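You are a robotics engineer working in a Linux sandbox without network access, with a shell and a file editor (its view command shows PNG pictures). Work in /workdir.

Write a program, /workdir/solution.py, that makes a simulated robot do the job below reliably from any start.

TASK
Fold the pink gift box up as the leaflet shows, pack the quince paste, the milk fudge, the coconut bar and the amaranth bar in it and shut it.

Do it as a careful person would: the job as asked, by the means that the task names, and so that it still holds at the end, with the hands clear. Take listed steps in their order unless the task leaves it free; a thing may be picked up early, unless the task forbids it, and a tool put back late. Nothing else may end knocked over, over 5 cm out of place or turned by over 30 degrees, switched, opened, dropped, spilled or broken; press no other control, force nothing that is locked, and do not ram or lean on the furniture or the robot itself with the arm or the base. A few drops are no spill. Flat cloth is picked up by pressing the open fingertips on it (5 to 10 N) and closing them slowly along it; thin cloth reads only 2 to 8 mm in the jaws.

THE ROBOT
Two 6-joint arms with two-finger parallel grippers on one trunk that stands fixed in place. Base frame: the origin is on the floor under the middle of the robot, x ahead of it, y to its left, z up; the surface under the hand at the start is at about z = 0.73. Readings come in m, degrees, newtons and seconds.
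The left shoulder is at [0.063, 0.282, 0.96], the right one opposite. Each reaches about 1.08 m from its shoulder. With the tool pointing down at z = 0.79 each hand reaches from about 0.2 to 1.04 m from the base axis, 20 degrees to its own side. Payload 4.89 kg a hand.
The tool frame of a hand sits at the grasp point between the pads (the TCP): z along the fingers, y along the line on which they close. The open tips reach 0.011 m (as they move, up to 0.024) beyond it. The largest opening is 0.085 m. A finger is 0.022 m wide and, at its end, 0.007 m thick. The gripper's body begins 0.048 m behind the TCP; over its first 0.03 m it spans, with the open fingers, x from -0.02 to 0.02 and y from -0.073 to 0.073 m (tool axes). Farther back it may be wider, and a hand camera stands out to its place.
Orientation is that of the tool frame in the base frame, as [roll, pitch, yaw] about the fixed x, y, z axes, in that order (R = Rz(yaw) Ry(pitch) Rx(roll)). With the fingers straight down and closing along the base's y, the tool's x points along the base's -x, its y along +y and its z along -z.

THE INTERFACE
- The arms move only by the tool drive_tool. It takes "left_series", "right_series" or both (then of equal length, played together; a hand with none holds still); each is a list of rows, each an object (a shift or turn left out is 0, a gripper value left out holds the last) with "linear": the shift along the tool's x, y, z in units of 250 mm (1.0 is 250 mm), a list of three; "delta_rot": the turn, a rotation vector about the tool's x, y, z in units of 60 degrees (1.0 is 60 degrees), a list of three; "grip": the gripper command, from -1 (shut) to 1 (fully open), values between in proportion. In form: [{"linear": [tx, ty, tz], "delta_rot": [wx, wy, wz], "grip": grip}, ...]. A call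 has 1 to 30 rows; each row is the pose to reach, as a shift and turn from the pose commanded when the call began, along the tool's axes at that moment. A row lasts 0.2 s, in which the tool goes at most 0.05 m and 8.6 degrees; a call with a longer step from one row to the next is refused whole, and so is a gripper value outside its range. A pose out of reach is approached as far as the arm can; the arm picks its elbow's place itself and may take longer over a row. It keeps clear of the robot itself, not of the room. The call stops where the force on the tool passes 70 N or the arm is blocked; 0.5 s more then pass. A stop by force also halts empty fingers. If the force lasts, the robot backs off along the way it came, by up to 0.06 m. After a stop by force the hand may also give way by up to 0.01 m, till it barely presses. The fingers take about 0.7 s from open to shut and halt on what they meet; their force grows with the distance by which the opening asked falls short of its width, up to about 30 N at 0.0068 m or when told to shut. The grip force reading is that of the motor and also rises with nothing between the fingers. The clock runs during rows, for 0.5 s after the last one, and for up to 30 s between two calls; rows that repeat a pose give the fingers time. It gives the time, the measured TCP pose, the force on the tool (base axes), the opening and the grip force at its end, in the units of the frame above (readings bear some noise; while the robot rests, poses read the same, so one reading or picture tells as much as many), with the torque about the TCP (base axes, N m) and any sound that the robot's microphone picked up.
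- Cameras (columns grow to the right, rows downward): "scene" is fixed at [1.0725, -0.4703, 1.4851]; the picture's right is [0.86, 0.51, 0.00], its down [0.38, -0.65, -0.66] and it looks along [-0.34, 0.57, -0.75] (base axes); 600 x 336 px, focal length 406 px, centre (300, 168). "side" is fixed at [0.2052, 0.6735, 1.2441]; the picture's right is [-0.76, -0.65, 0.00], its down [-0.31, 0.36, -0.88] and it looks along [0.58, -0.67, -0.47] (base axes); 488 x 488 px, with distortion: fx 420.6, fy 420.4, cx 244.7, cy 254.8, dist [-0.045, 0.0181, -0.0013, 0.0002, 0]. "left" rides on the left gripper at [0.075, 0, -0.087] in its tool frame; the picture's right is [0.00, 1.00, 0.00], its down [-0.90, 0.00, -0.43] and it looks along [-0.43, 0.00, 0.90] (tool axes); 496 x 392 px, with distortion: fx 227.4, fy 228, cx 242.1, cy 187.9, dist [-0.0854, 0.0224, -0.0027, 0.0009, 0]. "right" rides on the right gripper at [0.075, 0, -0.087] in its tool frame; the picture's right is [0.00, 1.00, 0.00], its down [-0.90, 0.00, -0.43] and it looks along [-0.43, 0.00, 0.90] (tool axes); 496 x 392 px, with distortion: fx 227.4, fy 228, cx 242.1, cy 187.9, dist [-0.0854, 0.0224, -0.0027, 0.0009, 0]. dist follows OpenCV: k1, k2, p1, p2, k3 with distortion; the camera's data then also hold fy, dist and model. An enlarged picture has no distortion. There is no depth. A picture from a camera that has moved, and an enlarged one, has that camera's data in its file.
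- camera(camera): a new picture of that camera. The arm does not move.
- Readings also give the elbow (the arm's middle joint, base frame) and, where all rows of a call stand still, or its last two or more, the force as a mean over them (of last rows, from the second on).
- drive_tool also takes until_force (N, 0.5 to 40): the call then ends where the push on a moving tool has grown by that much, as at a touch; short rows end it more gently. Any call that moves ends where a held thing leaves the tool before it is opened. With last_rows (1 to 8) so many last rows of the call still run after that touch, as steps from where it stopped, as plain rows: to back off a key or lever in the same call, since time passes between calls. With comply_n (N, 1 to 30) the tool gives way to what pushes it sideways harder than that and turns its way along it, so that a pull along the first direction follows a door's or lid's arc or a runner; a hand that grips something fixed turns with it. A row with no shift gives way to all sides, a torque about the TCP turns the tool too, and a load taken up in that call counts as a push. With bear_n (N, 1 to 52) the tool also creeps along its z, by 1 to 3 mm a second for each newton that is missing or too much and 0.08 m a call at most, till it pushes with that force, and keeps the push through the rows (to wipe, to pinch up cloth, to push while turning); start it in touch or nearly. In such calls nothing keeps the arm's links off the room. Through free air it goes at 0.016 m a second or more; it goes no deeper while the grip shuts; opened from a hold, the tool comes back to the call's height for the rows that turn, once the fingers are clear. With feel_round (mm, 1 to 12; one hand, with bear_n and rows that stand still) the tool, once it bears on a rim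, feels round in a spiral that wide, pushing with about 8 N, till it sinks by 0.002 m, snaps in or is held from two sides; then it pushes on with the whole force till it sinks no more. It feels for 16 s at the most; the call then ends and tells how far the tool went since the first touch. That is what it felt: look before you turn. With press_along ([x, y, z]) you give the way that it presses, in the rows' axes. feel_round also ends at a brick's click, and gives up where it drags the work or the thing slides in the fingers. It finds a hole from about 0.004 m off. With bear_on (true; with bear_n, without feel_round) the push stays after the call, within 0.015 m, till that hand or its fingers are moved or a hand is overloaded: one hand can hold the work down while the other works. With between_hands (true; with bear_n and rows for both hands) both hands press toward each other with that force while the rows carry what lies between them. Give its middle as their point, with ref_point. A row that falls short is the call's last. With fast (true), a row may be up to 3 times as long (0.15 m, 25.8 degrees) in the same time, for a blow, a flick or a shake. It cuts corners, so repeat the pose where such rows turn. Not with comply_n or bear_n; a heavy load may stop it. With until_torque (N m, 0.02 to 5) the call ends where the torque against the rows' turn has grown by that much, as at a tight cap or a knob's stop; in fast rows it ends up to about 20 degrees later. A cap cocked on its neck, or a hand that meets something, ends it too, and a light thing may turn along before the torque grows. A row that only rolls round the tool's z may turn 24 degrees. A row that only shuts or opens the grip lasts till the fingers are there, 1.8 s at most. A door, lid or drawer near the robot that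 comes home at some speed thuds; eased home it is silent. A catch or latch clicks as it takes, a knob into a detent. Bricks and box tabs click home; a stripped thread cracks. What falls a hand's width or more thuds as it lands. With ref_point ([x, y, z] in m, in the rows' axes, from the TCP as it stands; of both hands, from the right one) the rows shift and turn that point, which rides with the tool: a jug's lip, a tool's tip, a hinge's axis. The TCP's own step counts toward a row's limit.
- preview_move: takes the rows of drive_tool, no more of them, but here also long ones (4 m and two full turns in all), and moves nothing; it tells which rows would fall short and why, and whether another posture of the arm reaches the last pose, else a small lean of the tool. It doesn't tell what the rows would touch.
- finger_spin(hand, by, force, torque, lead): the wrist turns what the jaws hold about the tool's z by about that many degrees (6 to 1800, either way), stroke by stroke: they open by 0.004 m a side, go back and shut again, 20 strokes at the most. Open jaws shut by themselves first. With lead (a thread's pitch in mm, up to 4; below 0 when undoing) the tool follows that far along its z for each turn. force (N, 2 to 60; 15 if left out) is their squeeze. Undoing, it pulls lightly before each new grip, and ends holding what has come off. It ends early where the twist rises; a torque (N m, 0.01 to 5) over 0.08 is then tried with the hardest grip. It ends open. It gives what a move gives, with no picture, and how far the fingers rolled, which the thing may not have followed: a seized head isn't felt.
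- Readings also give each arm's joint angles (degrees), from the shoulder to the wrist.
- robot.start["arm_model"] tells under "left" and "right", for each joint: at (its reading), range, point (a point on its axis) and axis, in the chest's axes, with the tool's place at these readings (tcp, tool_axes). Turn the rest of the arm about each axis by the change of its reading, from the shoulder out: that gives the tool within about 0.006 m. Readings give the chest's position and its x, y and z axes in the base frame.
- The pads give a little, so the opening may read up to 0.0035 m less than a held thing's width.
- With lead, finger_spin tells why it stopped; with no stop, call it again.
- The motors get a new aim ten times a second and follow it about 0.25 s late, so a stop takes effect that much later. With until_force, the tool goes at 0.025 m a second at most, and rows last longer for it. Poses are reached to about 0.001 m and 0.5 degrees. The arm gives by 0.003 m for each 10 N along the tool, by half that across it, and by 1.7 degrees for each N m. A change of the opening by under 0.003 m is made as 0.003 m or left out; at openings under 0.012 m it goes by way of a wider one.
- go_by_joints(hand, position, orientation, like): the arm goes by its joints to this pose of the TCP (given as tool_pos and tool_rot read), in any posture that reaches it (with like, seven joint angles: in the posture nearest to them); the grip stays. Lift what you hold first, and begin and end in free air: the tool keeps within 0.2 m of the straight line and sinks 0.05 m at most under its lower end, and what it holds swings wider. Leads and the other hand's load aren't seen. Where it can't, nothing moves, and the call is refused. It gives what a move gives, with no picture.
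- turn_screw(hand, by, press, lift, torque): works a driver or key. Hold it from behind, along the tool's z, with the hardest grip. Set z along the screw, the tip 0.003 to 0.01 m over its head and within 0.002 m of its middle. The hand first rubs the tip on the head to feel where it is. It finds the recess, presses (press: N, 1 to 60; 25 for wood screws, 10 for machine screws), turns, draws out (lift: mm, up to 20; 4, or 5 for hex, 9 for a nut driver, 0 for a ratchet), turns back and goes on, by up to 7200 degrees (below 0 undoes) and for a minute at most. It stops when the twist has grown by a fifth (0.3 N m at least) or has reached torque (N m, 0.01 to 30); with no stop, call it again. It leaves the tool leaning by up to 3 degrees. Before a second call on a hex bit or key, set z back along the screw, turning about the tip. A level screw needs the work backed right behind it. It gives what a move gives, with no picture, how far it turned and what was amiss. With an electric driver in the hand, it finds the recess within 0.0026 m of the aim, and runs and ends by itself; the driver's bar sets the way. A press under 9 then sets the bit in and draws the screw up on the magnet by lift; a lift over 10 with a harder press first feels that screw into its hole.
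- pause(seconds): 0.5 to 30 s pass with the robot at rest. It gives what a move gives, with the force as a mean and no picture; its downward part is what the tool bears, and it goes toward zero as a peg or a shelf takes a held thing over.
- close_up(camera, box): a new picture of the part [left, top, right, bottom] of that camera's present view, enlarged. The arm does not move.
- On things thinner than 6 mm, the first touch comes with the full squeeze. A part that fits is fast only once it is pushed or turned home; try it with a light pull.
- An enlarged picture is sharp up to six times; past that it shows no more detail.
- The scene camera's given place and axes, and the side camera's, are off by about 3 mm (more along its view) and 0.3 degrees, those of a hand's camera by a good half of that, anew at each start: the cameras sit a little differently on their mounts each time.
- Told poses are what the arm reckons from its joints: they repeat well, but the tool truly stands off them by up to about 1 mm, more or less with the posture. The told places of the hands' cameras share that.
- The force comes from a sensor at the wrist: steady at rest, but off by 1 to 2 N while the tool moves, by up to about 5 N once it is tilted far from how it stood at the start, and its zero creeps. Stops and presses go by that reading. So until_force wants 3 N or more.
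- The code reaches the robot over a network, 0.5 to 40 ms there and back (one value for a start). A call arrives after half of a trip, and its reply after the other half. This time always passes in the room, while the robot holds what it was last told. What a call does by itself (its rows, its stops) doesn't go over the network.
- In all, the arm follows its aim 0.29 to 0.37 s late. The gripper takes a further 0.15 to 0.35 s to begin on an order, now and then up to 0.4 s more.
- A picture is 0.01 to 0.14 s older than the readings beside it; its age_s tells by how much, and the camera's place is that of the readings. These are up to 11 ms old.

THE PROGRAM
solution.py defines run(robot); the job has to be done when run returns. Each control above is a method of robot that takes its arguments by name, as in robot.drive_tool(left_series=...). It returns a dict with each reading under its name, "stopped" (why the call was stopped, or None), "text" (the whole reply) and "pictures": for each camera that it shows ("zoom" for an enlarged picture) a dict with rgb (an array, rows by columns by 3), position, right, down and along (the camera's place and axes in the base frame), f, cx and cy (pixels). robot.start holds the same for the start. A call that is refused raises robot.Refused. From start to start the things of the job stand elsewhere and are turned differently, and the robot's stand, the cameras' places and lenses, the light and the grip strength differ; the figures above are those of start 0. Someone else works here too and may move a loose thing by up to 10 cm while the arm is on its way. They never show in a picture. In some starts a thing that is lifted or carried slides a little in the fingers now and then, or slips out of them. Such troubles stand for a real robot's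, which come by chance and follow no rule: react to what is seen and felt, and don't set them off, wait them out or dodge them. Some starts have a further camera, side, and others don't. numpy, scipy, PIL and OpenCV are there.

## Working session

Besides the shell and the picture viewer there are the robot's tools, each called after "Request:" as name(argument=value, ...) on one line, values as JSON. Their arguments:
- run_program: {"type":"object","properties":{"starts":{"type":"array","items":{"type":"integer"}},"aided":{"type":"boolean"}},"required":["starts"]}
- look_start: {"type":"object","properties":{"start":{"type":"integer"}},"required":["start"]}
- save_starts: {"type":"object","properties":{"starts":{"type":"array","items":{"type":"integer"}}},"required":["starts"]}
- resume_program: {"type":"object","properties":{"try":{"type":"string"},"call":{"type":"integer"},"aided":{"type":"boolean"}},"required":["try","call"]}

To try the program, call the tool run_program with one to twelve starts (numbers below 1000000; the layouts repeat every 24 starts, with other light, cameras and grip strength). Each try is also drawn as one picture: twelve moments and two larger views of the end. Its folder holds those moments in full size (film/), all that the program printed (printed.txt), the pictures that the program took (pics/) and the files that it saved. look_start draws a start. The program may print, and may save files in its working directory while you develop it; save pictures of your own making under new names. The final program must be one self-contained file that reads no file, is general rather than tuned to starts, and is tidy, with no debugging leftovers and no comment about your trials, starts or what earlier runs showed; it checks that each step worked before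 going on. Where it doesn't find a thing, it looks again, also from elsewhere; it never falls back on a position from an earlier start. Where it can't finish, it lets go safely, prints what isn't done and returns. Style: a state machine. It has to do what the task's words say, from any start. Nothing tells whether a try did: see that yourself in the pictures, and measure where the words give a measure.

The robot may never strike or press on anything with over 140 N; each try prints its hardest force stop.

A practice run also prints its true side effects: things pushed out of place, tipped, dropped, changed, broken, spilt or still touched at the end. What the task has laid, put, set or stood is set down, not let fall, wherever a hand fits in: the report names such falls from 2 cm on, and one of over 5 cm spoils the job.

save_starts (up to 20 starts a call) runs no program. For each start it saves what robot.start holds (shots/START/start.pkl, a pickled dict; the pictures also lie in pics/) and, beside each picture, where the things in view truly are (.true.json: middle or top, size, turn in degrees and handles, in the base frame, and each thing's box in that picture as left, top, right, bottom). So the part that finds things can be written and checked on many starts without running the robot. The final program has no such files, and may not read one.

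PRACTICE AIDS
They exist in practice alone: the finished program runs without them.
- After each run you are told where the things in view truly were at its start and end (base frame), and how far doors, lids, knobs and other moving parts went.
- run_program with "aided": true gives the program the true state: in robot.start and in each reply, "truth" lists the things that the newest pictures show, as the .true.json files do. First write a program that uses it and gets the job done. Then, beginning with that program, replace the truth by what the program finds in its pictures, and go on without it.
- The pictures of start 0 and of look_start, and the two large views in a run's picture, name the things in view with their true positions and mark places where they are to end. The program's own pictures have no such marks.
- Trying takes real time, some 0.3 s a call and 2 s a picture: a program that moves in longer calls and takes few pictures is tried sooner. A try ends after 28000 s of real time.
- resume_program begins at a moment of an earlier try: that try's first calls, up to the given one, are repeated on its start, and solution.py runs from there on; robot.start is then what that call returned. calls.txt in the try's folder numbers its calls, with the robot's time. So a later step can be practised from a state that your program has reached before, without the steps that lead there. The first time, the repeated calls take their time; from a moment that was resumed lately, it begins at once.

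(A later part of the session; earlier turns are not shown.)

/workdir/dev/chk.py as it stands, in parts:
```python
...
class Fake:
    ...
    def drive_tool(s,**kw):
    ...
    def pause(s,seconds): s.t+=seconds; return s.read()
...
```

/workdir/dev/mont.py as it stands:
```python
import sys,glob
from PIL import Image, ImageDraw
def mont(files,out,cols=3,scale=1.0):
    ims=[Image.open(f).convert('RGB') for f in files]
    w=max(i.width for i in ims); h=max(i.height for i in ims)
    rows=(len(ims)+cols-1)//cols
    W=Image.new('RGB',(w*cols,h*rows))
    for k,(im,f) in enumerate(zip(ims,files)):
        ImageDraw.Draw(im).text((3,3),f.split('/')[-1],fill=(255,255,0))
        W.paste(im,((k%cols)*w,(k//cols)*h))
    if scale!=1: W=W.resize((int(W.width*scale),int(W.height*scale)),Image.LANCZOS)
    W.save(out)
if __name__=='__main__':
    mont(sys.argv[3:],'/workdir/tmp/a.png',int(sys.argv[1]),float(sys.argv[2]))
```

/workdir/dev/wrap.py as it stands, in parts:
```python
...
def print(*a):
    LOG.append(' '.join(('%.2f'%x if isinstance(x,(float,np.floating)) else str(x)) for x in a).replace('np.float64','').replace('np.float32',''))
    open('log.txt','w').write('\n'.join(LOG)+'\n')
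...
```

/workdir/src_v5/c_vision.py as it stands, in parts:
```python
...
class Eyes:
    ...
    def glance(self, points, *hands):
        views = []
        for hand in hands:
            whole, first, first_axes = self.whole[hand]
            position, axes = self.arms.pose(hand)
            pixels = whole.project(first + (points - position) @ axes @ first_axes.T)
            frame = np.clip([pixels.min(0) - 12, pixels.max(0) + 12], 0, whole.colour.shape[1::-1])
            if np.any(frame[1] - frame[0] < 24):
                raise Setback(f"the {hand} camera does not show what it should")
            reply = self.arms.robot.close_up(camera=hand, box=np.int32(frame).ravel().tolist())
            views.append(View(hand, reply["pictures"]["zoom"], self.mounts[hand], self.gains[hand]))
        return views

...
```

Request:
resume_program(try="120_start234", call=298, aided=true)

```text
start 234: the program ran to its end; ended at 538 s after 13 calls; force stops 0; side effects: sweet fudge broken; picture: runs/121_start234/film.png
truly, at the start (base frame, m): pink gift box middle [0.732, -0.067, 0.731], turned -70.0 degrees; quince paste middle [0.734, 0.242, 0.739], turned 145.0 degrees; pink gift box inside top [0.736, -0.065, 0.732], turned -70.0 degrees; milk fudge middle [0.777, -0.282, 0.74], turned -82.0 degrees; coconut bar middle [0.928, -0.288, 0.739], turned 93.0 degrees; amaranth bar middle [0.947, 0.146, 0.739], turned 27.0 degrees; pink gift box left inner wall middle [0.674, 0.091, 0.731], turned to 0.0 degrees (shut 90.0, open 0.0); brass wing nut middle [0.79, 0.397, 0.83], turned -90.0 degrees; pink gift box left wall top middle [0.684, 0.065, 0.731], turned to 0.0 degrees (shut 90.0, open 0.0); pink gift box left outer wall middle [0.693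, 0.038, 0.731], turned to -0.0 degrees (shut 90.0, open 0.0); pink gift box left back ear middle [0.768, 0.06, 0.731], turned to 0.0 degrees (shut 90.0, open 0.0); pink gift box left front ear middle [0.622, 0.006, 0.731], turned to -0.0 degrees (shut 90.0, open 0.0); mill bridge middle [0.79, 0.461, 0.819], turned -90.0 degrees; pink gift box right front ear middle [0.696, -0.194, 0.731], turned to -0.0 degrees (shut 90.0, open 0.0); new grinding disc middle [0.87, 0.321, 0.742], turned -90.0 degrees; pink gift box left lid wing middle [0.849, 0.079, 0.731], turned to 0.0 degrees (shut 90.0, open 0.0)
truly, at the end (base frame, m): pink gift box middle [0.635, 0.026, 0.731], turned -90.0 degrees; quince paste middle [0.657, 0.061, 0.741], turned 89.0 degrees; pink gift box inside top [0.639, 0.026, 0.732], turned -90.0 degrees; milk fudge middle [0.895, -0.204, 0.739], turned 0.0 degrees; coconut bar middle [0.928, -0.288, 0.739], turned 93.0 degrees; amaranth bar middle [0.691, 0.312, 0.739], turned 94.0 degrees; pink gift box left lid wing middle [0.693, 0.122, 0.837], turned to 0.0 degrees (shut 90.0, open 0.0); pink gift box left wall top middle [0.636, 0.109, 0.783], turned to 90.0 degrees (shut 90.0, open 0.0); pink gift box left outer wall middle [0.636, 0.112, 0.757], turned to 89.5 degrees (shut 90.0, open 0.0); pink gift box tuck flap middle [0.696, 0.025, 0.91], turned to 1.0 degrees (shut 90.0, open 0.0); pink gift box left inner wall middle [0.636, 0.107, 0.757], turned to 90.3 degrees (shut 90.0, open 0.0); pink gift box left back ear middle [0.666, 0.109, 0.756], turned to 89.5 degrees (shut 90.0, open 0.0); pink gift box left front ear middle [0.606, 0.109, 0.755], turned to 89.5 degrees (shut 90.0, open 0.0); pink gift box lid middle [0.692, 0.025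, 0.835], turned to -2.4 degrees (shut 90.0, open 0.0); brass wing nut middle [0.79, 0.397, 0.83], turned -90.0 degrees; pink gift box right lid wing middle [0.692, -0.071, 0.837], turned to 0.0 degrees (shut 90.0, open 0.0)
truly, parts that move: pink gift box left inner wall turns from 90 (shut) to 0 (open) degrees: 0 at the start, 0 to 108 on the way, 90.3 at the end; pink gift box left wall top turns from 90 (shut) to 0 (open) degrees: 0 at the start, -0.1 to 95.3 on the way, 90 at the end; pink gift box left outer wall turns from 90 (shut) to 0 (open) degrees: -0 at the start, -0 to 90.5 on the way, 89.5 at the end; pink gift box left back ear turns from 90 (shut) to 0 (open) degrees: 0 at the start, -27.7 to 153.7 on the way, 89.5 at the end; pink gift box left front ear turns from 90 (shut) to 0 (open) degrees: -0 at the start, -27.7 to 159.9 on the way, 89.5 at the end; pink gift box right front ear turns from 90 (shut) to 0 (open) degrees: -0 at the start, -27.7 to 159.8 on the way, 89.5 at the end; pink gift box left lid wing turns from 90 (shut) to 0 (open) degrees: 0 at the start, 0 to 0 on the way, 0 at the end; pink gift box right outer wall turns from 90 (shut) to 0 (open) degrees: -0 at the start, -0 to 90.5 on the way, 89.5 at the end
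start 520.8 w 62.4 F 0.2 [-0.3, -1.7, -1.8] [0.8952, -0.1993, 0.7565] None
go 51.5 524.3 w 51.2 F 0.0 [-0.2, -1.7, -1.8] [0.8953, -0.1993, 0.7565] None
  wait 525.3 w 51.2 F 0.2 [-0.2, -1.7, -1.8] [0.8953, -0.1993, 0.7565] None
  wait 526.3 w 51.2 F 0.1 [-0.2, -1.9, -1.8] [0.8953, -0.1993, 0.7565] None
  wait 527.3 w 51.2 F 0.0 [-0.3, -1.6, -1.9] [0.8953, -0.1993, 0.7565] None
go 48.4 530.3 w 48.3 F 0.2 [-0.2, -1.9, -1.8] [0.8953, -0.1993, 0.7565] None
  wait 531.3 w 48.3 F 0.7 [-0.2, -1.8, -1.7] [0.8953, -0.1993, 0.7565] None
  wait 532.3 w 48.3 F 0.0 [-0.3, -1.6, -1.8] [0.8953, -0.1993, 0.7565] None
  wait 533.4 w 48.3 F 0.4 [-0.5, -1.7, -1.7] [0.8953, -0.1993, 0.7565] None
go 75.0 535.0 w 75.2 F 0.0 [-0.5, -1.6, -1.9] [0.8953, -0.1993, 0.7565] None
  wait 536.0 w 75.2 F 0.1 [-0.2, -1.8, -1.7] [0.8953, -0.1993, 0.7565] None
  wait 537.0 w 75.2 F 0.1 [-0.3, -1.8, -1.7] [0.8953, -0.1993, 0.7565] None
  wait 538.0 w 75.2 F 0.2 [-0.4, -1.9, -1.9] [0.8953, -0.1993, 0.7565] None
[{'name': 'milk fudge', 'centre': [0.895, -0.204, 0.739], 'size': [0.058, 0.034, 0.017], 'yaw': 0.0, 'tilt': 0, 'foot_top_z': [0.73, 0.747]}]
```

```bash
cd /workdir; for n in qui mil coc ama; do for s in 58 34; do echo -n "$n $s: "; grep -h "pick [0-9]* $n [lr] $s " $(ls -d runs/{7,8,9}[0-9]_start*/log.txt) | sed 's/.* w=\([0-9.]*\) F=\([0-9.]*\).*/\1:\2/' | tail -45 | tr '\n' ' '; echo; done; done; grep -l "broken\|dent" runs/*/printed.txt runs/*/log.txt 2>/dev/null | head; grep -ln "SWEET_LENGTH\|span" dev/x*.py | tr '\n' ' '
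```

```text
qui 58: 
qui 34: 
mil 58: 
mil 34: 
coc 58: 
coc 34: 
ama 58: 
ama 34: 
dev/x.py dev/x53.py dev/x54.py dev/x58.py dev/x59.py dev/x60.py dev/x61.py dev/x62.py dev/x63.py dev/x64.py dev/x65.py dev/x65a.py dev/x66a.py dev/x68a.py dev/x69.py dev/x69a.py ls: cannot access 'runs/7[0-9]_start*/log.txt': No such file or directory
ls: cannot access 'runs/8[0-9]_start*/log.txt': No such file or directory
ls: cannot access 'runs/9[0-9]_start*/log.txt': No such file or directory
ls: cannot access 'runs/7[0-9]_start*/log.txt': No such file or directory
ls: cannot access 'runs/8[0-9]_start*/log.txt': No such file or directory
ls: cannot access 'runs/9[0-9]_start*/log.txt': No such file or directory
ls: cannot access 'runs/7[0-9]_start*/log.txt': No such file or directory
ls: cannot access 'runs/8[0-9]_start*/log.txt': No such file or directory
ls: cannot access 'runs/9[0-9]_start*/log.txt': No such file or directory
ls: cannot access 'runs/7[0-9]_start*/log.txt': No such file or directory
ls: cannot access 'runs/8[0-9]_start*/log.txt': No such file or directory
ls: cannot access 'runs/9[0-9]_start*/log.txt': No such file or directory
ls: cannot access 'runs/7[0-9]_start*/log.txt': No such file or directory
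ls: cannot access 'runs/8[0-9]_start*/log.txt': No such file or directory
ls: cannot access 'runs/9[0-9]_start*/log.txt': No such file or directory
ls: cannot access 'runs/7[0-9]_start*/log.txt': No such file or directory
ls: cannot access 'runs/8[0-9]_start*/log.txt': No such file or directory
ls: cannot access 'runs/9[0-9]_start*/log.txt': No such file or directory
ls: cannot access 'runs/7[0-9]_start*/log.txt': No such file or directory
ls: cannot access 'runs/8[0-9]_start*/log.txt': No such file or directory
ls: cannot access 'runs/9[0-9]_start*/log.txt': No such file or directory
ls: cannot access 'runs/7[0-9]_start*/log.txt': No such file or directory
ls: cannot access 'runs/8[0-9]_start*/log.txt': No such file or directory
ls: cannot access 'runs/9[0-9]_start*/log.txt': No such file or directory
```

```bash
cd /workdir; ls runs | sed 's/_.*//' | sort -un | tr '\n' ' '; echo; find . -name log.txt | xargs grep -h "pick [0-9]* " 2>/dev/null > tmp/picks.txt; wc -l tmp/picks.txt; for n in qui mil coc ama; do for s in 58 34; do echo -n "$n $s: "; grep "pick [0-9]* $n [lr] $s " tmp/picks.txt | sed 's/.* w=\([0-9.]*\) F=\([0-9.]*\).*/\1:\2/' | tail -30 | tr '\n' ' '; echo; done; done; head -c 1500 dev/x69.py; echo; grep -h "" runs/1[012][0-9]_start*/printed.txt | grep -i "missed\|slipped" | sort | uniq -c
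```

```text
003 004 005 006 007 008 009 010 011 012 013 014 015 016 017 018 019 020 021 022 023 024 025 026 027 028 029 030 031 032 033 034 035 036 037 038 039 040 041 042 043 044 045 046 047 048 049 050 051 052 053 054 055 056 057 058 059 060 061 062 063 064 065 066 067 068 069 070 071 072 073 074 075 076 077 078 079 080 081 087 088 089 090 091 092 093 094 095 096 097 098 099 100 101 102 103 104 105 106 107 108 109 110 111 112 113 114 115 116 117 118 119 120 121 
731 tmp/picks.txt
qui 58: 54.0:0.7 54.0:1.6 53.9:1.4 53.9:0.6 53.9:1.4 50.3:3.9 50.0:3.3 53.6:1.4 53.6:1.4 82.4:0.0 53.6:1.0 82.4:0.1 53.6:1.6 54.0:2.1 54.0:2.0 54.8:2.3 54.0:1.7 50.4:3.8 50.8:3.6 50.8:3.7 54.0:1.3 54.0:2.0 82.0:0.1 50.8:3.7 53.5:2.0 54.1:1.0 50.4:3.7 50.8:3.3 53.9:1.6 53.7:1.7 
qui 34: 29.7:3.6 30.7:1.1 31.3:1.5 30.7:2.2 31.1:1.3 31.2:1.7 31.2:1.9 30.8:1.3 29.7:1.3 30.7:1.8 30.8:2.2 31.2:1.4 30.8:1.2 31.2:1.2 31.2:1.6 29.7:0.8 29.4:1.2 31.4:1.7 29.3:3.8 
mil 58: 55.8:4.7 54.8:5.8 54.8:6.2 54.4:7.5 53.9:9.8 53.9:9.8 54.9:8.3 55.8:6.2 55.8:6.2 54.4:10.5 54.0:9.2 54.0:8.1 54.5:10.5 54.0:10.2 55.2:7.2 54.4:8.0 54.3:10.5 56.1:3.6 55.9:4.1 82.6:0.0 55.1:6.8 56.4:4.4 54.5:7.7 55.7:5.1 55.7:5.1 56.0:3.9 55.6:4.4 56.1:4.2 56.1:3.8 54.8:10.6 
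mil 34: 32.4:5.8 32.7:4.1 32.9:3.8 32.1:9.5 31.6:8.0 31.5:10.7 32.0:8.6 31.6:11.8 31.5:11.2 32.0:6.4 32.8:3.3 32.6:3.3 32.8:3.9 31.9:8.6 
coc 58: 57.9:8.0 57.9:7.7 58.1:6.0 58.4:5.1 58.4:5.2 58.0:7.7 58.1:11.8 58.1:11.5 58.4:8.1 58.1:6.8 58.1:9.3 57.9:10.6 58.0:7.7 58.4:11.8 58.0:9.4 58.1:9.1 58.4:7.5 58.0:6.0 58.3:7.5 58.3:5.3 58.1:8.9 58.1:6.1 58.1:6.1 58.0:6.6 58.4:11.8 58.1:11.6 57.9:7.1 58.4:10.9 58.9:9.3 58.1:8.9 
coc 34: 34.5:4.6 34.0:3.6 34.0:8.4 34.4:9.5 34.1:4.6 34.1:9.4 34.0:5.5 34.0:10.0 34.0:6.4 34.0:8.6 34.1:8.8 34.1:4.5 
ama 58: 52.4:3.1 56.0:7.0 84.8:0.0 55.2:9.9 55.7:14.6 55.2:13.2 55.3:8.5 54.9:9.6 56.4:5.0 56.1:4.7 54.7:12.7 54.7:15.0 55.3:11.0 55.2:11.9 55.1:12.5 55.6:10.2 56.1:5.9 56.4:4.7 55.9:4.7 55.9:7.7 55.5:7.6 56.0:3.4 55.1:8.7 54.8:8.9 56.0:7.9 56.0:5.0 56.1:5.4 56.1:4.9 56.8:16.8 54.8:10.8 
ama 34: 32.8:8.2 32.0:11.2 32.7:5.9 32.3:12.4 32.4:8.8 32.1:9.8 32.0:11.6 33.2:3.7 32.9:5.5 32.8:4.6 32.5:8.9 32.4:10.3 32.0:14.1 58.4:0.0 32.0:11.1 32.8:5.9 32.6:10.6 32.4:9.7 
def experiment(job,spy):
    a=job.arms; job.survey(); job.stand_by(); rng=np.random.default_rng(int(abs(a.reading['left_ft_force'][0]*1000+job.box.origin[0]*1e6))); DATA=[]
    def rows(h,steps,**k):
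        r=spy.r.drive_tool(**{h+'_series':a._rows(h,steps)},**k); a.reading=r
        if r['stopped']: a.settle(h)
        else: a.aim[h]=steps[-1][:2]
        return '*'+re.search(r'row (\d+)',r['text'])[1] if r['stopped'] else ''
    a.move({h:[(*a.aim[h],0)]*8 for h in HANDS}); S={h:a.squeeze(h) for h in HANDS}; print('strength',S)
    for name,span,N in PLAN:
        for attempt in range(2):
            if name not in job.sweets: break
            s=job.sweets[name]; nb=job.neighbours(name)
            G=[g for g in grips_on(s,HANDS,(6,20),[span]) if job.reaches(g) and nb(g.fingers())>2]
            if not G: break
            g=max(G,key=lambda g:20*(g.hand==job.nearest_hand(s))-g.tilt/6); h=g.hand
            a.fly({h:[g.open_at(130)]})
            try:
                for heights in ((100,140),(40,70,100)): g=job.sight_sweet(name,g,heights)
            except Setback: print(name,'moved'); job.survey(); job.stand_by(); continue
            a.fly({h:[g.open_at(30)]}); a.fly({h:[g.open_at(0)]},stride=16)
            k={'q':0.47,'m':2.0,'a':2.5}[name[0]]*58/span; size=span
            def probe(size):
                for n in range(14):
                    w=size+0.3-0.7/k*(n+1) if name[0]=='q' else size+0.3-0.45*(n+1); rows(h,[g.at(0,w+3.5)]*2); rows(h,[(*a.aim[h],w)]*3); F=
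      1 PACK: the fingers missed the milk fudge
      3 PACK: the sweet has slipped out of the fingers
```

```bash
cd /workdir; cat > solution.py <<'E'
def run(robot):
    robot.pause(seconds=0.5)
E
P=runs/120_start234/pics; python3 dev/mont.py 4 0.55 $P/023_zoom.png $P/027_zoom.png $P/051_zoom.png $P/055_zoom.png $P/079_zoom.png $P/083_zoom.png $P/274_zoom.png $P/298_zoom.png; sed -n 20,95p runs/120_start234/calls.txt | cut -c1-40 | sed 's/drive_tool/d/; s/close_up/C/; s/pause/p/; s/ s / /' | tr '\n' ';'
```

```text
20 29.2 C;21 30.8 d;22 31.8 p;23 31.8 C;24 33.0 d;25 34.0 d;26 35.3 d;27 38.9 d;28 39.9 p;29 40.8 d;30 43.4 d;31 44.5 d;32 46.1 d;33 47.4 d;34 50.5 d;35 51.5 p;36 51.5 C;37 52.5 p;38 52.5 C;39 62.7 d;40 65.4 d;41 66.2 d;42 67.2 p;43 67.2 C;44 68.8 d;45 69.8 p;46 69.8 C;47 71.1 d;48 72.1 d;49 73.4 d;50 76.8 d;51 77.8 p;52 78.7 d;53 83.3 d;54 84.4 d;55 85.4 d;56 86.7 d;57 89.9 d;58 90.9 p;59 90.9 C;60 92.0 p;61 92.0 C;62 102.4 d;63 105.7 d;64 106.5 d;65 107.5 p;66 107.5 C;67 109.1 d;68 110.1 p;69 110.1 C;70 111.5 d;71 112.5 d;72 113.8 d;73 117.4 d;74 118.5 p;75 119.3 d;76 124.0 d;77 125.2 d;78 126.9 d;79 128.1 d;80 131.2 d;81 132.2 p;82 132.2 C;83 133.2 p;84 133.2 C;85 141.9 d;86 143.0 d;87 144.0 p;88 144.0 C;89 144.0 C;90 144.9 d;91 147.2 d;92 151.0 d;93 152.3 d;94 153.3 d;95 156.6 d;
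```

Request:
resume_program(try="120_start234", call=298)

```text
start 234: the program ran to its end; ended at 522 s after 1 calls; force stops 0; side effects: sweet fudge broken; picture: runs/122_start234/film.png
truly, at the start (base frame, m): pink gift box middle [0.732, -0.067, 0.731], turned -70.0 degrees; quince paste middle [0.734, 0.242, 0.739], turned 145.0 degrees; pink gift box inside top [0.736, -0.065, 0.732], turned -70.0 degrees; milk fudge middle [0.777, -0.282, 0.74], turned -82.0 degrees; coconut bar middle [0.928, -0.288, 0.739], turned 93.0 degrees; amaranth bar middle [0.947, 0.146, 0.739], turned 27.0 degrees; pink gift box left inner wall middle [0.674, 0.091, 0.731], turned to 0.0 degrees (shut 90.0, open 0.0); brass wing nut middle [0.79, 0.397, 0.83], turned -90.0 degrees; pink gift box left wall top middle [0.684, 0.065, 0.731], turned to 0.0 degrees (shut 90.0, open 0.0); pink gift box left outer wall middle [0.693, 0.038, 0.731], turned to -0.0 degrees (shut 90.0, open 0.0); pink gift box left back ear middle [0.768, 0.06, 0.731], turned to 0.0 degrees (shut 90.0, open 0.0); pink gift box left front ear middle [0.622, 0.006, 0.731], turned to -0.0 degrees (shut 90.0, open 0.0); mill bridge middle [0.79, 0.461, 0.819], turned -90.0 degrees; pink gift box right front ear middle [0.696, -0.194, 0.731], turned to -0.0 degrees (shut 90.0, open 0.0); new grinding disc middle [0.87, 0.321, 0.742], turned -90.0 degrees; pink gift box left lid wing middle [0.849, 0.079, 0.731], turned to 0.0 degrees (shut 90.0, open 0.0)
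truly, at the end (base frame, m): pink gift box middle [0.635, 0.026, 0.731], turned -90.0 degrees; quince paste middle [0.657, 0.061, 0.741], turned 89.0 degrees; pink gift box inside top [0.639, 0.026, 0.732], turned -90.0 degrees; milk fudge middle [0.895, -0.204, 0.739], turned 0.0 degrees; coconut bar middle [0.928, -0.288, 0.739], turned 93.0 degrees; amaranth bar middle [0.691, 0.312, 0.739], turned 94.0 degrees; pink gift box left lid wing middle [0.693, 0.122, 0.837], turned to 0.0 degrees (shut 90.0, open 0.0); pink gift box left wall top middle [0.636, 0.109, 0.783], turned to 90.0 degrees (shut 90.0, open 0.0); pink gift box left outer wall middle [0.636, 0.112, 0.757], turned to 89.5 degrees (shut 90.0, open 0.0); pink gift box tuck flap middle [0.696, 0.025, 0.91], turned to 1.0 degrees (shut 90.0, open 0.0); pink gift box left inner wall middle [0.636, 0.107, 0.757], turned to 90.3 degrees (shut 90.0, open 0.0); pink gift box lid middle [0.692, 0.025, 0.835], turned to -2.4 degrees (shut 90.0, open 0.0); brass wing nut middle [0.79, 0.397, 0.83], turned -90.0 degrees; pink gift box right lid wing middle [0.692, -0.071, 0.837], turned to 0.0 degrees (shut 90.0, open 0.0); pink gift box right back ear middle [0.666, -0.058, 0.756], turned to 89.5 degrees (shut 90.0, open 0.0); pink gift box back wall middle [0.689, 0.025, 0.757], turned to 89.3 degrees (shut 90.0, open 0.0)
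truly, parts that move: pink gift box left inner wall turns from 90 (shut) to 0 (open) degrees: 0 at the start, 0 to 90.3 on the way, 90.3 at the end; pink gift box left wall top turns from 90 (shut) to 0 (open) degrees: 0 at the start, 0 to 90 on the way, 90 at the end; pink gift box left outer wall turns from 90 (shut) to 0 (open) degrees: -0 at the start, -0 to 89.5 on the way, 89.5 at the end; pink gift box left back ear turns from 90 (shut) to 0 (open) degrees: 0 at the start, 0 to 0 on the way, 0 at the end; pink gift box left front ear turns from 90 (shut) to 0 (open) degrees: -0 at the start, -0 to -0 on the way, -0 at the end; pink gift box right front ear turns from 90 (shut) to 0 (open) degrees: -0 at the start, -0 to -0 on the way, -0 at the end; pink gift box left lid wing turns from 90 (shut) to 0 (open) degrees: 0 at the start, 0 to 0 on the way, 0 at the end; pink gift box tuck flap turns from 90 (shut) to 0 (open) degrees: 1 at the start, 1 to 1 on the way, 1 at the end
```

View /workdir/tmp/a.png

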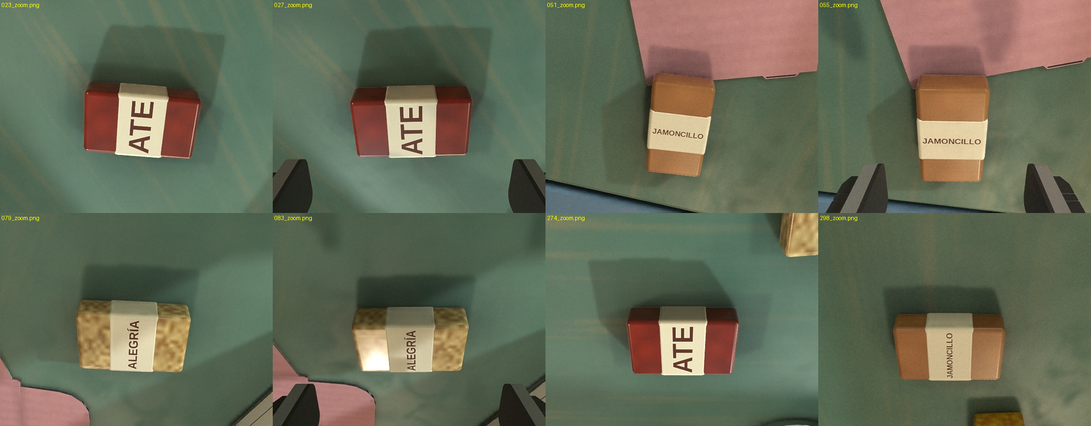

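```bash
cd /workdir; cat > solution.py <<'E'
def run(robot):
    def show(tag,r): print(tag, round(r['time'],1), 'w',round(r['right_gripper_width']*1000,1),'F',r['right_grip_force'],r['right_ft_force'],r['right_tool_pos'],r.get('stopped'))
    show('start',robot.start)
    def go(w,n):
        r=robot.drive_tool(right_series=[{'grip':2*w/85-1}]*n); show('go %.1f'%w,r)
        for i in range(2): show('  wait',robot.pause(seconds=0.5))
    go(34-4.5,12)
E
cat dev/x69.py | tail -22 | cut -c1-330; ls tmp | grep -i "sq\|dent\|soft" ; ls runs/06[0-9]_*/*.json runs/07[0-9]_*/*.json 2>/dev/null | grep -v looks | head
```

```text
            def probe(size):
                for n in range(14):
                    w=size+0.3-0.7/k*(n+1) if name[0]=='q' else size+0.3-0.45*(n+1); rows(h,[g.at(0,w+3.5)]*2); rows(h,[(*a.aim[h],w)]*3); F=[a.squeeze(h)]
                    if F[0]<0.15: continue
                    for _ in range(3): rows(h,[(*a.aim[h],None)]); F.append(a.squeeze(h))
                    if np.mean(F)>0.55: break
                return w+np.mean(F)/k
            zero=span-probe(span)
            for n in range(N):
                P=draw(rng,name,span)
                if not job.reaches(g.leaning(P['tilt'])): P['tilt']=g.tilt
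                P['x'],P['y'],P['yaw']=rng.uniform(-1.5,1.5),rng.uniform(-3,3),rng.uniform(-2.5,2.5)
                gj=g.moved(g.to_base((P['x'],P['y'],0)),g.yaw+P['yaw']).leaning(P['tilt'])
                rows(h,[(*a.aim[h],size+14)]*2); a.move({h:[gj.at(P['z']+2,size+14)]}); e=close(a,h,gj,size,rows,P); w,f=a.width(h),a.squeeze(h); a.wait(0.5); w2,f2=a.width(h),a.squeeze(h); dent=None
                if e or abs(f2-f)>1.5 or w2+f2/k<size-0.9 or n%12==11: rows(h,[(*a.aim[h],size+10)]*2); a.move({h:[g.at(1,size+10)]}); new=min(size,probe(size)+zero); dent=size-new
                DATA.append(dict(name=name[:3],span=span,e=e,w=w,f=f,w2=w2,f2=f2,size=size,dent=dent,S=S[h],n=n,**P)); json.dump(DATA,open('data.json','w'),default=float)
                if dent and dent>0.35: size=new
                if size<span-12: break
                if n%12==11 or (dent or 0)>1:
                    rows(h,[(*a.aim[h],span+20)]*2); g=job.sight_sweet(name,g,(40,70,100)); a.fly({h:[g.open_at(30)]}); a.fly({h:[g.open_at(0)]},stride=16)
            rows(h,[(*a.aim[h],span+20)]); a.move({h:[g.open_at(0)]*2}); a.fly({h:[g.open_at(130)]}); job.stand_by()
            break
runs/065_start1/data.json
runs/065_start13/data.json
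runs/065_start15/data.json
runs/065_start20/data.json
runs/065_start4/data.json
runs/065_start9/data.json
runs/066_start1/data.json
runs/066_start13/data.json
runs/066_start15/data.json
runs/066_start20/data.json
```

Request:
resume_program(try="120_start234", call=49)

```text
start 234: the program ran to its end; ended at 79 s after 3 calls; force stops 0; side effects: sweet fudge is still touched; picture: runs/123_start234/film.png
truly, at the start (base frame, m): pink gift box middle [0.732, -0.067, 0.731], turned -70.0 degrees; quince paste middle [0.734, 0.242, 0.739], turned 145.0 degrees; pink gift box inside top [0.736, -0.065, 0.732], turned -70.0 degrees; milk fudge middle [0.777, -0.282, 0.74], turned -82.0 degrees; coconut bar middle [0.928, -0.288, 0.739], turned 93.0 degrees; amaranth bar middle [0.947, 0.146, 0.739], turned 27.0 degrees; pink gift box left inner wall middle [0.674, 0.091, 0.731], turned to 0.0 degrees (shut 90.0, open 0.0); brass wing nut middle [0.79, 0.397, 0.83], turned -90.0 degrees; pink gift box left wall top middle [0.684, 0.065, 0.731], turned to 0.0 degrees (shut 90.0, open 0.0); pink gift box left outer wall middle [0.693, 0.038, 0.731], turned to -0.0 degrees (shut 90.0, open 0.0); pink gift box left back ear middle [0.768, 0.06, 0.731], turned to 0.0 degrees (shut 90.0, open 0.0); pink gift box left front ear middle [0.622, 0.006, 0.731], turned to -0.0 degrees (shut 90.0, open 0.0); mill bridge middle [0.79, 0.461, 0.819], turned -90.0 degrees; pink gift box right front ear middle [0.696, -0.194, 0.731], turned to -0.0 degrees (shut 90.0, open 0.0); new grinding disc middle [0.87, 0.321, 0.742], turned -90.0 degrees; pink gift box left lid wing middle [0.849, 0.079, 0.731], turned to 0.0 degrees (shut 90.0, open 0.0)
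truly, at the end (base frame, m): pink gift box middle [0.732, -0.067, 0.731], turned -70.0 degrees; quince paste middle [0.757, 0.24, 0.739], turned 90.0 degrees; pink gift box inside top [0.736, -0.065, 0.732], turned -70.0 degrees; milk fudge middle [0.779, -0.282, 0.74], turned -84.0 degrees; coconut bar middle [0.928, -0.288, 0.739], turned 93.0 degrees; amaranth bar middle [0.947, 0.146, 0.739], turned 27.0 degrees; pink gift box right inner wall middle [0.791, -0.225, 0.731], turned to -0.0 degrees (shut 90.0, open 0.0); pink gift box right wall top middle [0.781, -0.198, 0.731], turned to -0.0 degrees (shut 90.0, open 0.0); pink gift box right outer wall middle [0.771, -0.172, 0.731], turned to 0.0 degrees (shut 90.0, open 0.0); pink gift box right front ear middle [0.696, -0.194, 0.731], turned to -0.0 degrees (shut 90.0, open 0.0); pink gift box right back ear middle [0.842, -0.14, 0.731], turned to -0.0 degrees (shut 90.0, open 0.0); pink gift box front wall middle [0.658, -0.094, 0.731], turned to 0.0 degrees (shut 90.0, open 0.0); pink gift box right lid wing middle [0.916, -0.102, 0.731], turned to -0.0 degrees (shut 90.0, open 0.0); brass wing nut middle [0.79, 0.397, 0.83], turned -90.0 degrees; pink gift box back wall middle [0.807, -0.039, 0.731], turned to -0.0 degrees (shut 90.0, open 0.0); mill bridge middle [0.79, 0.461, 0.819], turned -90.0 degrees
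truly, parts that move: pink gift box left inner wall turns from 90 (shut) to 0 (open) degrees: 0 at the start, 0 to 0 on the way, 0 at the end; pink gift box left wall top turns from 90 (shut) to 0 (open) degrees: 0 at the start, 0 to 0 on the way, 0 at the end; pink gift box left outer wall turns from 90 (shut) to 0 (open) degrees: -0 at the start, -0 to -0 on the way, -0 at the end; pink gift box left back ear turns from 90 (shut) to 0 (open) degrees: 0 at the start, 0 to 0 on the way, 0 at the end; pink gift box left front ear turns from 90 (shut) to 0 (open) degrees: -0 at the start, -0 to -0 on the way, -0 at the end; pink gift box right front ear turns from 90 (shut) to 0 (open) degrees: -0 at the start, -0 to -0 on the way, -0 at the end; pink gift box left lid wing turns from 90 (shut) to 0 (open) degrees: 0 at the start, 0 to 0 on the way, 0 at the end; pink gift box right outer wall turns from 90 (shut) to 0 (open) degrees: -0 at the start, -0 to -0 on the way, 0 at the end
start 73.4 w 38.4 F 0.1 [0.0, -0.9, -0.2] [0.7788, -0.2805, 0.7607] None
go 29.5 76.8 w 31.5 F 8.8 [-0.2, -0.6, -0.2] [0.779, -0.2805, 0.76] None
  wait 77.8 w 31.5 F 8.4 [-0.1, -0.7, -0.4] [0.779, -0.2805, 0.76] None
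  wait 78.8 w 31.5 F 8.3 [-0.1, -0.8, -0.4] [0.779, -0.2805, 0.76] None
```

```bash
cd /workdir; cat > solution.py <<'E'
def run(robot):
    r=robot.pause(seconds=0.5)
    print(round(r['time'],1), 'w',round(r['right_gripper_width']*1000,1),'F',r['right_grip_force'],r['right_ft_force'],r['right_tool_pos'],r['right_tool_rot'])
E
```

```text
(no output)
```

Request:
resume_program(try="120_start234", call=55)

```text
start 234: the program ran to its end; ended at 86 s after 1 calls; force stops 0; side effects: none; picture: runs/124_start234/film.png
truly, at the start (base frame, m): pink gift box middle [0.732, -0.067, 0.731], turned -70.0 degrees; quince paste middle [0.734, 0.242, 0.739], turned 145.0 degrees; pink gift box inside top [0.736, -0.065, 0.732], turned -70.0 degrees; milk fudge middle [0.777, -0.282, 0.74], turned -82.0 degrees; coconut bar middle [0.928, -0.288, 0.739], turned 93.0 degrees; amaranth bar middle [0.947, 0.146, 0.739], turned 27.0 degrees; pink gift box left inner wall middle [0.674, 0.091, 0.731], turned to 0.0 degrees (shut 90.0, open 0.0); brass wing nut middle [0.79, 0.397, 0.83], turned -90.0 degrees; pink gift box left wall top middle [0.684, 0.065, 0.731], turned to 0.0 degrees (shut 90.0, open 0.0); pink gift box left outer wall middle [0.693, 0.038, 0.731], turned to -0.0 degrees (shut 90.0, open 0.0); pink gift box left back ear middle [0.768, 0.06, 0.731], turned to 0.0 degrees (shut 90.0, open 0.0); pink gift box left front ear middle [0.622, 0.006, 0.731], turned to -0.0 degrees (shut 90.0, open 0.0); mill bridge middle [0.79, 0.461, 0.819], turned -90.0 degrees; pink gift box right front ear middle [0.696, -0.194, 0.731], turned to -0.0 degrees (shut 90.0, open 0.0); new grinding disc middle [0.87, 0.321, 0.742], turned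 -90.0 degrees; pink gift box left lid wing middle [0.849, 0.079, 0.731], turned to 0.0 degrees (shut 90.0, open 0.0)
truly, at the end (base frame, m): pink gift box middle [0.732, -0.067, 0.731], turned -70.0 degrees; quince paste middle [0.757, 0.24, 0.739], turned 90.0 degrees; pink gift box inside top [0.736, -0.065, 0.732], turned -70.0 degrees; milk fudge middle [0.894, -0.203, 0.739], turned 0.0 degrees; coconut bar middle [0.928, -0.288, 0.739], turned 93.0 degrees; amaranth bar middle [0.947, 0.146, 0.739], turned 27.0 degrees; pink gift box right back ear middle [0.842, -0.14, 0.731], turned to -0.0 degrees (shut 90.0, open 0.0); pink gift box right lid wing middle [0.916, -0.102, 0.731], turned to -0.0 degrees (shut 90.0, open 0.0); pink gift box right inner wall middle [0.791, -0.225, 0.731], turned to -0.0 degrees (shut 90.0, open 0.0); pink gift box right wall top middle [0.781, -0.198, 0.731], turned to -0.0 degrees (shut 90.0, open 0.0); pink gift box right outer wall middle [0.771, -0.172, 0.731], turned to 0.0 degrees (shut 90.0, open 0.0); pink gift box back wall middle [0.807, -0.039, 0.731], turned to -0.0 degrees (shut 90.0, open 0.0); pink gift box lid middle [0.88, -0.012, 0.731], turned to 0.0 degrees (shut 90.0, open 0.0); pink gift box right front ear middle [0.696, -0.194, 0.731], turned to -0.0 degrees (shut 90.0, open 0.0); pink gift box tuck flap middle [0.951, 0.014, 0.731], turned to 0.0 degrees (shut 90.0, open 0.0); brass wing nut middle [0.79, 0.397, 0.83], turned -90.0 degrees
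truly, parts that move: pink gift box left inner wall turns from 90 (shut) to 0 (open) degrees: 0 at the start, 0 to 0 on the way, 0 at the end; pink gift box left wall top turns from 90 (shut) to 0 (open) degrees: 0 at the start, 0 to 0 on the way, 0 at the end; pink gift box left outer wall turns from 90 (shut) to 0 (open) degrees: -0 at the start, -0 to -0 on the way, -0 at the end; pink gift box left back ear turns from 90 (shut) to 0 (open) degrees: 0 at the start, 0 to 0 on the way, 0 at the end; pink gift box left front ear turns from 90 (shut) to 0 (open) degrees: -0 at the start, -0 to -0 on the way, -0 at the end; pink gift box right front ear turns from 90 (shut) to 0 (open) degrees: -0 at the start, -0 to -0 on the way, -0 at the end; pink gift box left lid wing turns from 90 (shut) to 0 (open) degrees: 0 at the start, 0 to 0 on the way, 0 at the end; pink gift box right inner wall turns from 90 (shut) to 0 (open) degrees: -0 at the start, -0 to -0 on the way, -0 at the end
86.4 w 58.0 F 0.1 [0.3, -0.4, 0.5] [0.8934, -0.2041, 0.7572] [-179.9, 5.8, 179.7]
```

View /workdir/runs/120_start234/film.png

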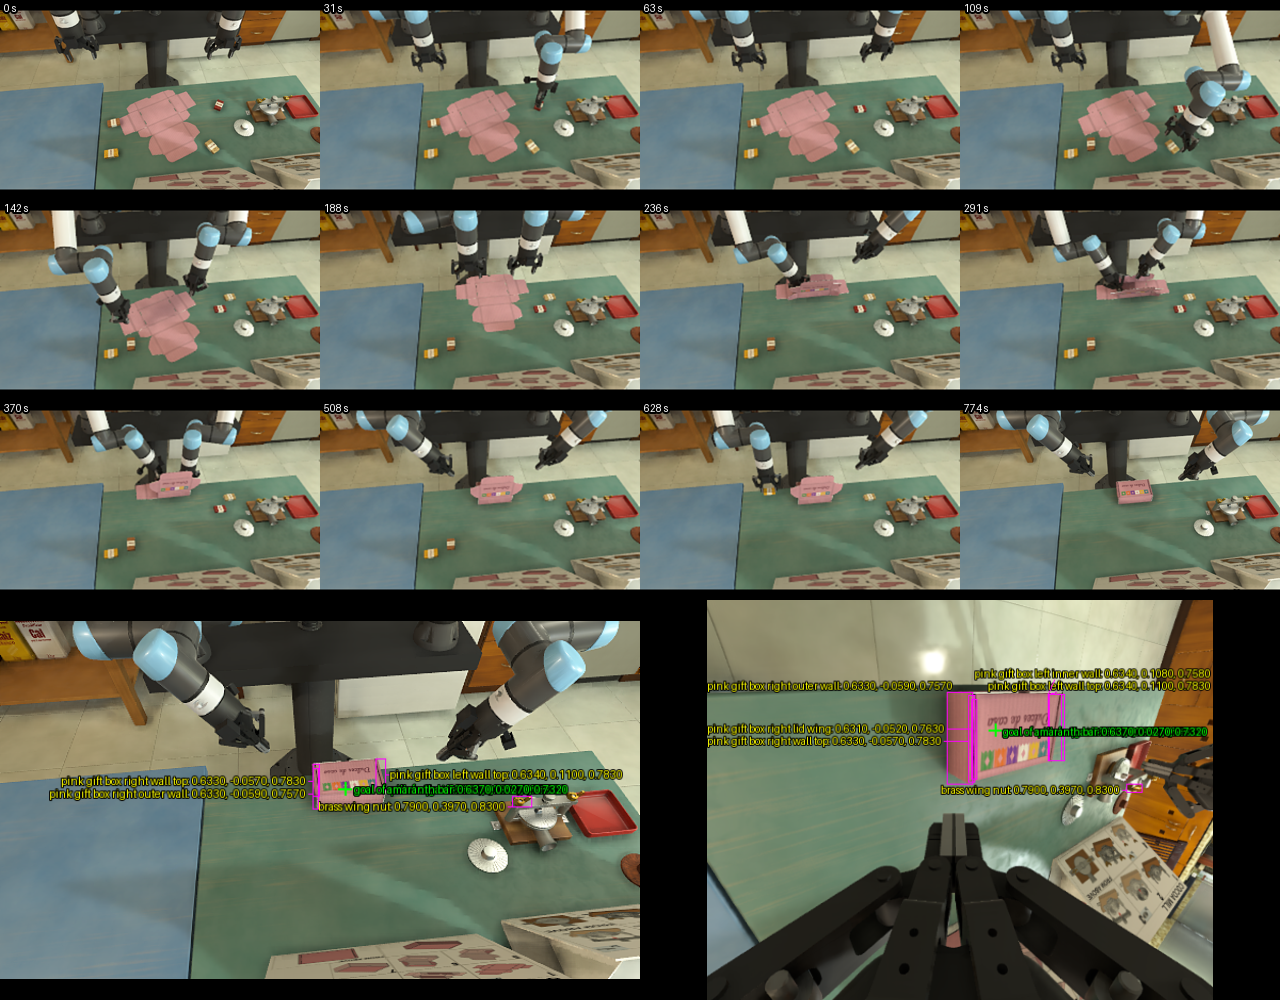

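```bash
cd /workdir; sed -n 96,185p runs/120_start234/calls.txt | cut -c1-40 | sed 's/drive_tool/d/; s/close_up/C/; s/pause/p/; s/ s / /' | tr '\n' ';'; echo; sed -n 1,86p src/f_moves.py
```

```text
96 157.6 p;97 157.6 C;98 158.6 p;99 158.6 C;100 166.2 d;101 167.2 d;102 168.2 p;103 168.2 C;104 168.2 C;105 169.2 d;106 171.4 d;107 175.3 d;108 176.5 d;109 177.6 d;110 180.6 d;111 181.6 p;112 181.6 C;113 182.6 p;114 182.7 C;115 188.1 d;116 189.1 p;117 189.1 C;118 189.1 C;119 192.2 d;120 193.2 p;121 193.2 C;122 193.2 C;123 199.6 d;124 202.8 d;125 203.8 p;126 203.8 C;127 203.9 C;128 205.4 d;129 206.4 d;130 207.7 d;131 208.9 d;132 211.2 d;133 215.0 d;134 217.5 d;135 223.0 p;136 226.9 d;137 228.6 d;138 229.6 p;139 229.6 C;140 231.0 d;141 233.4 d;142 235.7 d;143 239.6 d;144 243.3 d;145 248.8 p;146 251.1 d;147 253.8 d;148 254.8 p;149 254.8 C;150 259.9 d;151 261.1 d;152 262.4 d;153 263.8 d;154 265.2 d;155 267.7 d;156 270.7 d;157 276.2 p;158 278.3 d;159 281.3 d;160 285.8 d;161 291.3 p;162 293.6 d;163 295.0 d;164 296.0 p;165 296.0 C;166 300.1 d;167 301.4 d;168 302.6 d;169 304.5 d;170 307.6 d;171 310.1 d;172 313.1 d;173 318.6 p;174 320.7 d;175 323.7 d;176 328.2 d;177 333.7 p;178 335.9 d;179 337.5 d;180 338.5 p;181 338.5 C;182 341.5 d;183 343.7 d;184 347.2 p;185 348.9 d;


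# -------- Moving the blank --------------------------------------------------------------------------------------------

# The blank is folded with its front wall over the table's near edge, where a finger can get under the card.
OVERHANG_Y, INLAND_Y = 21, 64
BLANK_MIDDLE = np.array([0.0, 45.0, 0.0])
DRAG_LEAN = (14, -40, -40)
DRAG_SPOTS = ((172, 28), (172, -28), (112, 25), (108, -76), (108, 76), (100, 172), (42, 230), (42, -80))
# Round the box the hands come low in these rectangles; a sweet behind it would be awkward to fetch.
HAND_ZONES = ((-232, 232, -60, 122), (55, 220, 212, 270), (-160, 160, 0, 420))


def footprint(frame, *bounds):
    """Base-frame points round a rectangle of a frame."""
    return frame.to_base(edge_points(rectangle(*bounds))[0])


def choose_site(table):
    """The place on the near edge that has most room either side, as the hand nearer to it sees it."""
    room = table.grid.gauge(table.behind_edge & ~table.bare)
    yaw = -90 - math.degrees(math.atan(table.edge[0]))
    sites = [BoxFrame((np.polyval(table.edge, y) + OVERHANG_Y / 1000, y, TABLE_HEIGHT), yaw, 1 if y < 0.025 else -1)
             for y in np.arange(-0.15, 0.151, 0.005)]
    return max(sites, key=lambda site: min(room(footprint(site, -285, 285, 0, 215)), 50) - abs(site.origin[1]))


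def drag_plan(box, site):
    """The poses through which the blank is dragged. Large turns are made where it lies well on the table."""
    angle = wrapped(site.yaw - box.yaw)
    count = max(1, math.ceil(abs(angle) / 50))
    poses = [box]
    for stage in range(1, count):
        yaw = box.yaw + angle * stage / count
        poses.append(BoxFrame(site.to_base((0, 135, 0)) - turn(UP, yaw) @ BLANK_MIDDLE / 1000, yaw))
    return poses + [site.facing(1)]


def between(first, last, share):
    """The blank's pose part of the way through a drag."""
    yaw = first.yaw + wrapped(last.yaw - first.yaw) * share
    middle = first.to_base(BLANK_MIDDLE) * (1 - share) + last.to_base(BLANK_MIDDLE) * share
    return BoxFrame(middle - turn(UP, yaw) @ BLANK_MIDDLE / 1000, yaw)


def swept_outlines(poses):
    """The ground that the blank passes over."""
    return [outline for first, last in zip(poses, poses[1:]) for share in np.linspace(0, 1, 15)
            for outline in folded(between(first, last, share), {}, OUTLINES).values()]


def drag_holds(arms, table, first, last, flat):
    """Where each hand is to press for a drag: on small outer panels that lie flat, as far apart as can be."""
    middle = BoxFrame(first.origin, -90 - wrapped(last.yaw - first.yaw) / 2)
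    spots = np.array([(side * x, y, 0.0) for x, y in DRAG_SPOTS for side in (1, -1) if flat or x > 150])
    starts, ends = first.to_base(spots), last.to_base(spots)
    near_edge = np.minimum(table.inland(starts), table.inland(ends)) < 25
    holds, faults = {}, {}
    for frame in (middle, middle.mirror()):
        holds[frame.worker] = [BoxFrame(start, frame.yaw, frame.side).corner((0, 0, 0), DRAG_LEAN) for start in starts]
        stretch = np.array([arms.stretch(frame.worker, hold) for hold in holds[frame.worker]])
        faults[frame.worker] = (stretch > ARM_REACH - 0.02) | near_edge
    crossed = np.minimum(starts[:, None, 1] - starts[:, 1], ends[:, None, 1] - ends[:, 1]) < 0.17
    span = np.linalg.norm(spots[:, None] - spots, axis=2) * ~(crossed | faults["left"][:, None] | faults["right"])
    if not span.any():
        raise Setback("the blank is out of reach")
    return {hand: holds[hand][index] for hand, index in zip(HANDS, np.unravel_index(span.argmax(), span.shape))}


def hover(arms, holds, height):
    arms.fly({hand: [(position + UP * height / 1000, axes, 0)] for hand, (position, axes, _) in holds.items()})


def drag_blank(arms, holds, first, last):
    """Both hands press on the blank and slide it from one pose to the other."""
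    hover(arms, holds, 6)
    pressing = {"bear_n": 10, "press_along": (attitude(*DRAG_LEAN).T @ DOWN).tolist()}
    arms.move({hand: [(*arms.aim[hand], None)] * 8 for hand in HANDS}, **pressing)
    arms.settle(*HANDS)
    poses = [between(first, last, share) for share in np.linspace(0, 1, 17)[1:]]
    arms.move({hand: [(pose.to_base(first.from_base(position)), pose.axes @ first.axes.T @ axes, None)
                      for pose in poses] for hand, (position, axes) in arms.aim.items()}, **pressing)
    arms.lift_off(*HANDS)
    arms.fly({hand: [arms.raised(hand, 50)] for hand in HANDS})
```

Request:
resume_program(try="120_start234", call=296)

```text
start 234: the program ran to its end; ended at 520 s after 1 calls; force stops 0; side effects: sweet fudge broken; picture: runs/125_start234/film.png
truly, at the start (base frame, m): pink gift box middle [0.732, -0.067, 0.731], turned -70.0 degrees; quince paste middle [0.734, 0.242, 0.739], turned 145.0 degrees; pink gift box inside top [0.736, -0.065, 0.732], turned -70.0 degrees; milk fudge middle [0.777, -0.282, 0.74], turned -82.0 degrees; coconut bar middle [0.928, -0.288, 0.739], turned 93.0 degrees; amaranth bar middle [0.947, 0.146, 0.739], turned 27.0 degrees; pink gift box left inner wall middle [0.674, 0.091, 0.731], turned to 0.0 degrees (shut 90.0, open 0.0); brass wing nut middle [0.79, 0.397, 0.83], turned -90.0 degrees; pink gift box left wall top middle [0.684, 0.065, 0.731], turned to 0.0 degrees (shut 90.0, open 0.0); pink gift box left outer wall middle [0.693, 0.038, 0.731], turned to -0.0 degrees (shut 90.0, open 0.0); pink gift box left back ear middle [0.768, 0.06, 0.731], turned to 0.0 degrees (shut 90.0, open 0.0); pink gift box left front ear middle [0.622, 0.006, 0.731], turned to -0.0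 degrees (shut 90.0, open 0.0); mill bridge middle [0.79, 0.461, 0.819], turned -90.0 degrees; pink gift box right front ear middle [0.696, -0.194, 0.731], turned to -0.0 degrees (shut 90.0, open 0.0); new grinding disc middle [0.87, 0.321, 0.742], turned -90.0 degrees; pink gift box left lid wing middle [0.849, 0.079, 0.731], turned to 0.0 degrees (shut 90.0, open 0.0)
truly, at the end (base frame, m): pink gift box middle [0.635, 0.026, 0.731], turned -90.0 degrees; quince paste middle [0.657, 0.061, 0.741], turned 89.0 degrees; pink gift box inside top [0.639, 0.026, 0.732], turned -90.0 degrees; milk fudge middle [0.895, -0.204, 0.739], turned 0.0 degrees; coconut bar middle [0.928, -0.288, 0.739], turned 93.0 degrees; amaranth bar middle [0.691, 0.312, 0.739], turned 94.0 degrees; pink gift box left lid wing middle [0.693, 0.122, 0.837], turned to 0.0 degrees (shut 90.0, open 0.0); pink gift box left wall top middle [0.636, 0.109, 0.783], turned to 90.0 degrees (shut 90.0, open 0.0); pink gift box left outer wall middle [0.636, 0.112, 0.757], turned to 89.5 degrees (shut 90.0, open 0.0); pink gift box tuck flap middle [0.696, 0.025, 0.91], turned to 1.0 degrees (shut 90.0, open 0.0); pink gift box left inner wall middle [0.636, 0.107, 0.757], turned to 90.3 degrees (shut 90.0, open 0.0); pink gift box left back ear middle [0.666, 0.109, 0.756], turned to 89.5 degrees (shut 90.0, open 0.0); pink gift box left front ear middle [0.606, 0.109, 0.755], turned to 89.5 degrees (shut 90.0, open 0.0); pink gift box lid middle [0.692, 0.025, 0.835], turned to -2.4 degrees (shut 90.0, open 0.0); brass wing nut middle [0.79, 0.397, 0.83], turned -90.0 degrees; pink gift box right lid wing middle [0.692, -0.071, 0.837], turned to 0.0 degrees (shut 90.0, open 0.0)
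truly, parts that move: pink gift box left inner wall turns from 90 (shut) to 0 (open) degrees: 0 at the start, 0 to 108 on the way, 90.3 at the end; pink gift box left wall top turns from 90 (shut) to 0 (open) degrees: 0 at the start, -0.1 to 95.3 on the way, 90 at the end; pink gift box left outer wall turns from 90 (shut) to 0 (open) degrees: -0 at the start, -0 to 90.5 on the way, 89.5 at the end; pink gift box left back ear turns from 90 (shut) to 0 (open) degrees: 0 at the start, -27.7 to 153.7 on the way, 89.5 at the end; pink gift box left front ear turns from 90 (shut) to 0 (open) degrees: -0 at the start, -27.7 to 159.9 on the way, 89.5 at the end; pink gift box right front ear turns from 90 (shut) to 0 (open) degrees: -0 at the start, -27.7 to 159.8 on the way, 89.5 at the end; pink gift box left lid wing turns from 90 (shut) to 0 (open) degrees: 0 at the start, 0 to 0 on the way, 0 at the end; pink gift box right back ear turns from 90 (shut) to 0 (open) degrees: -0 at the start, -27.7 to 149.5 on the way, 89.5 at the end
519.5 w 82.3 F 0.1 [-0.1, -1.5, -0.8] [0.8959, -0.2024, 0.7788] [-179.9, 20.1, 90.3]
```

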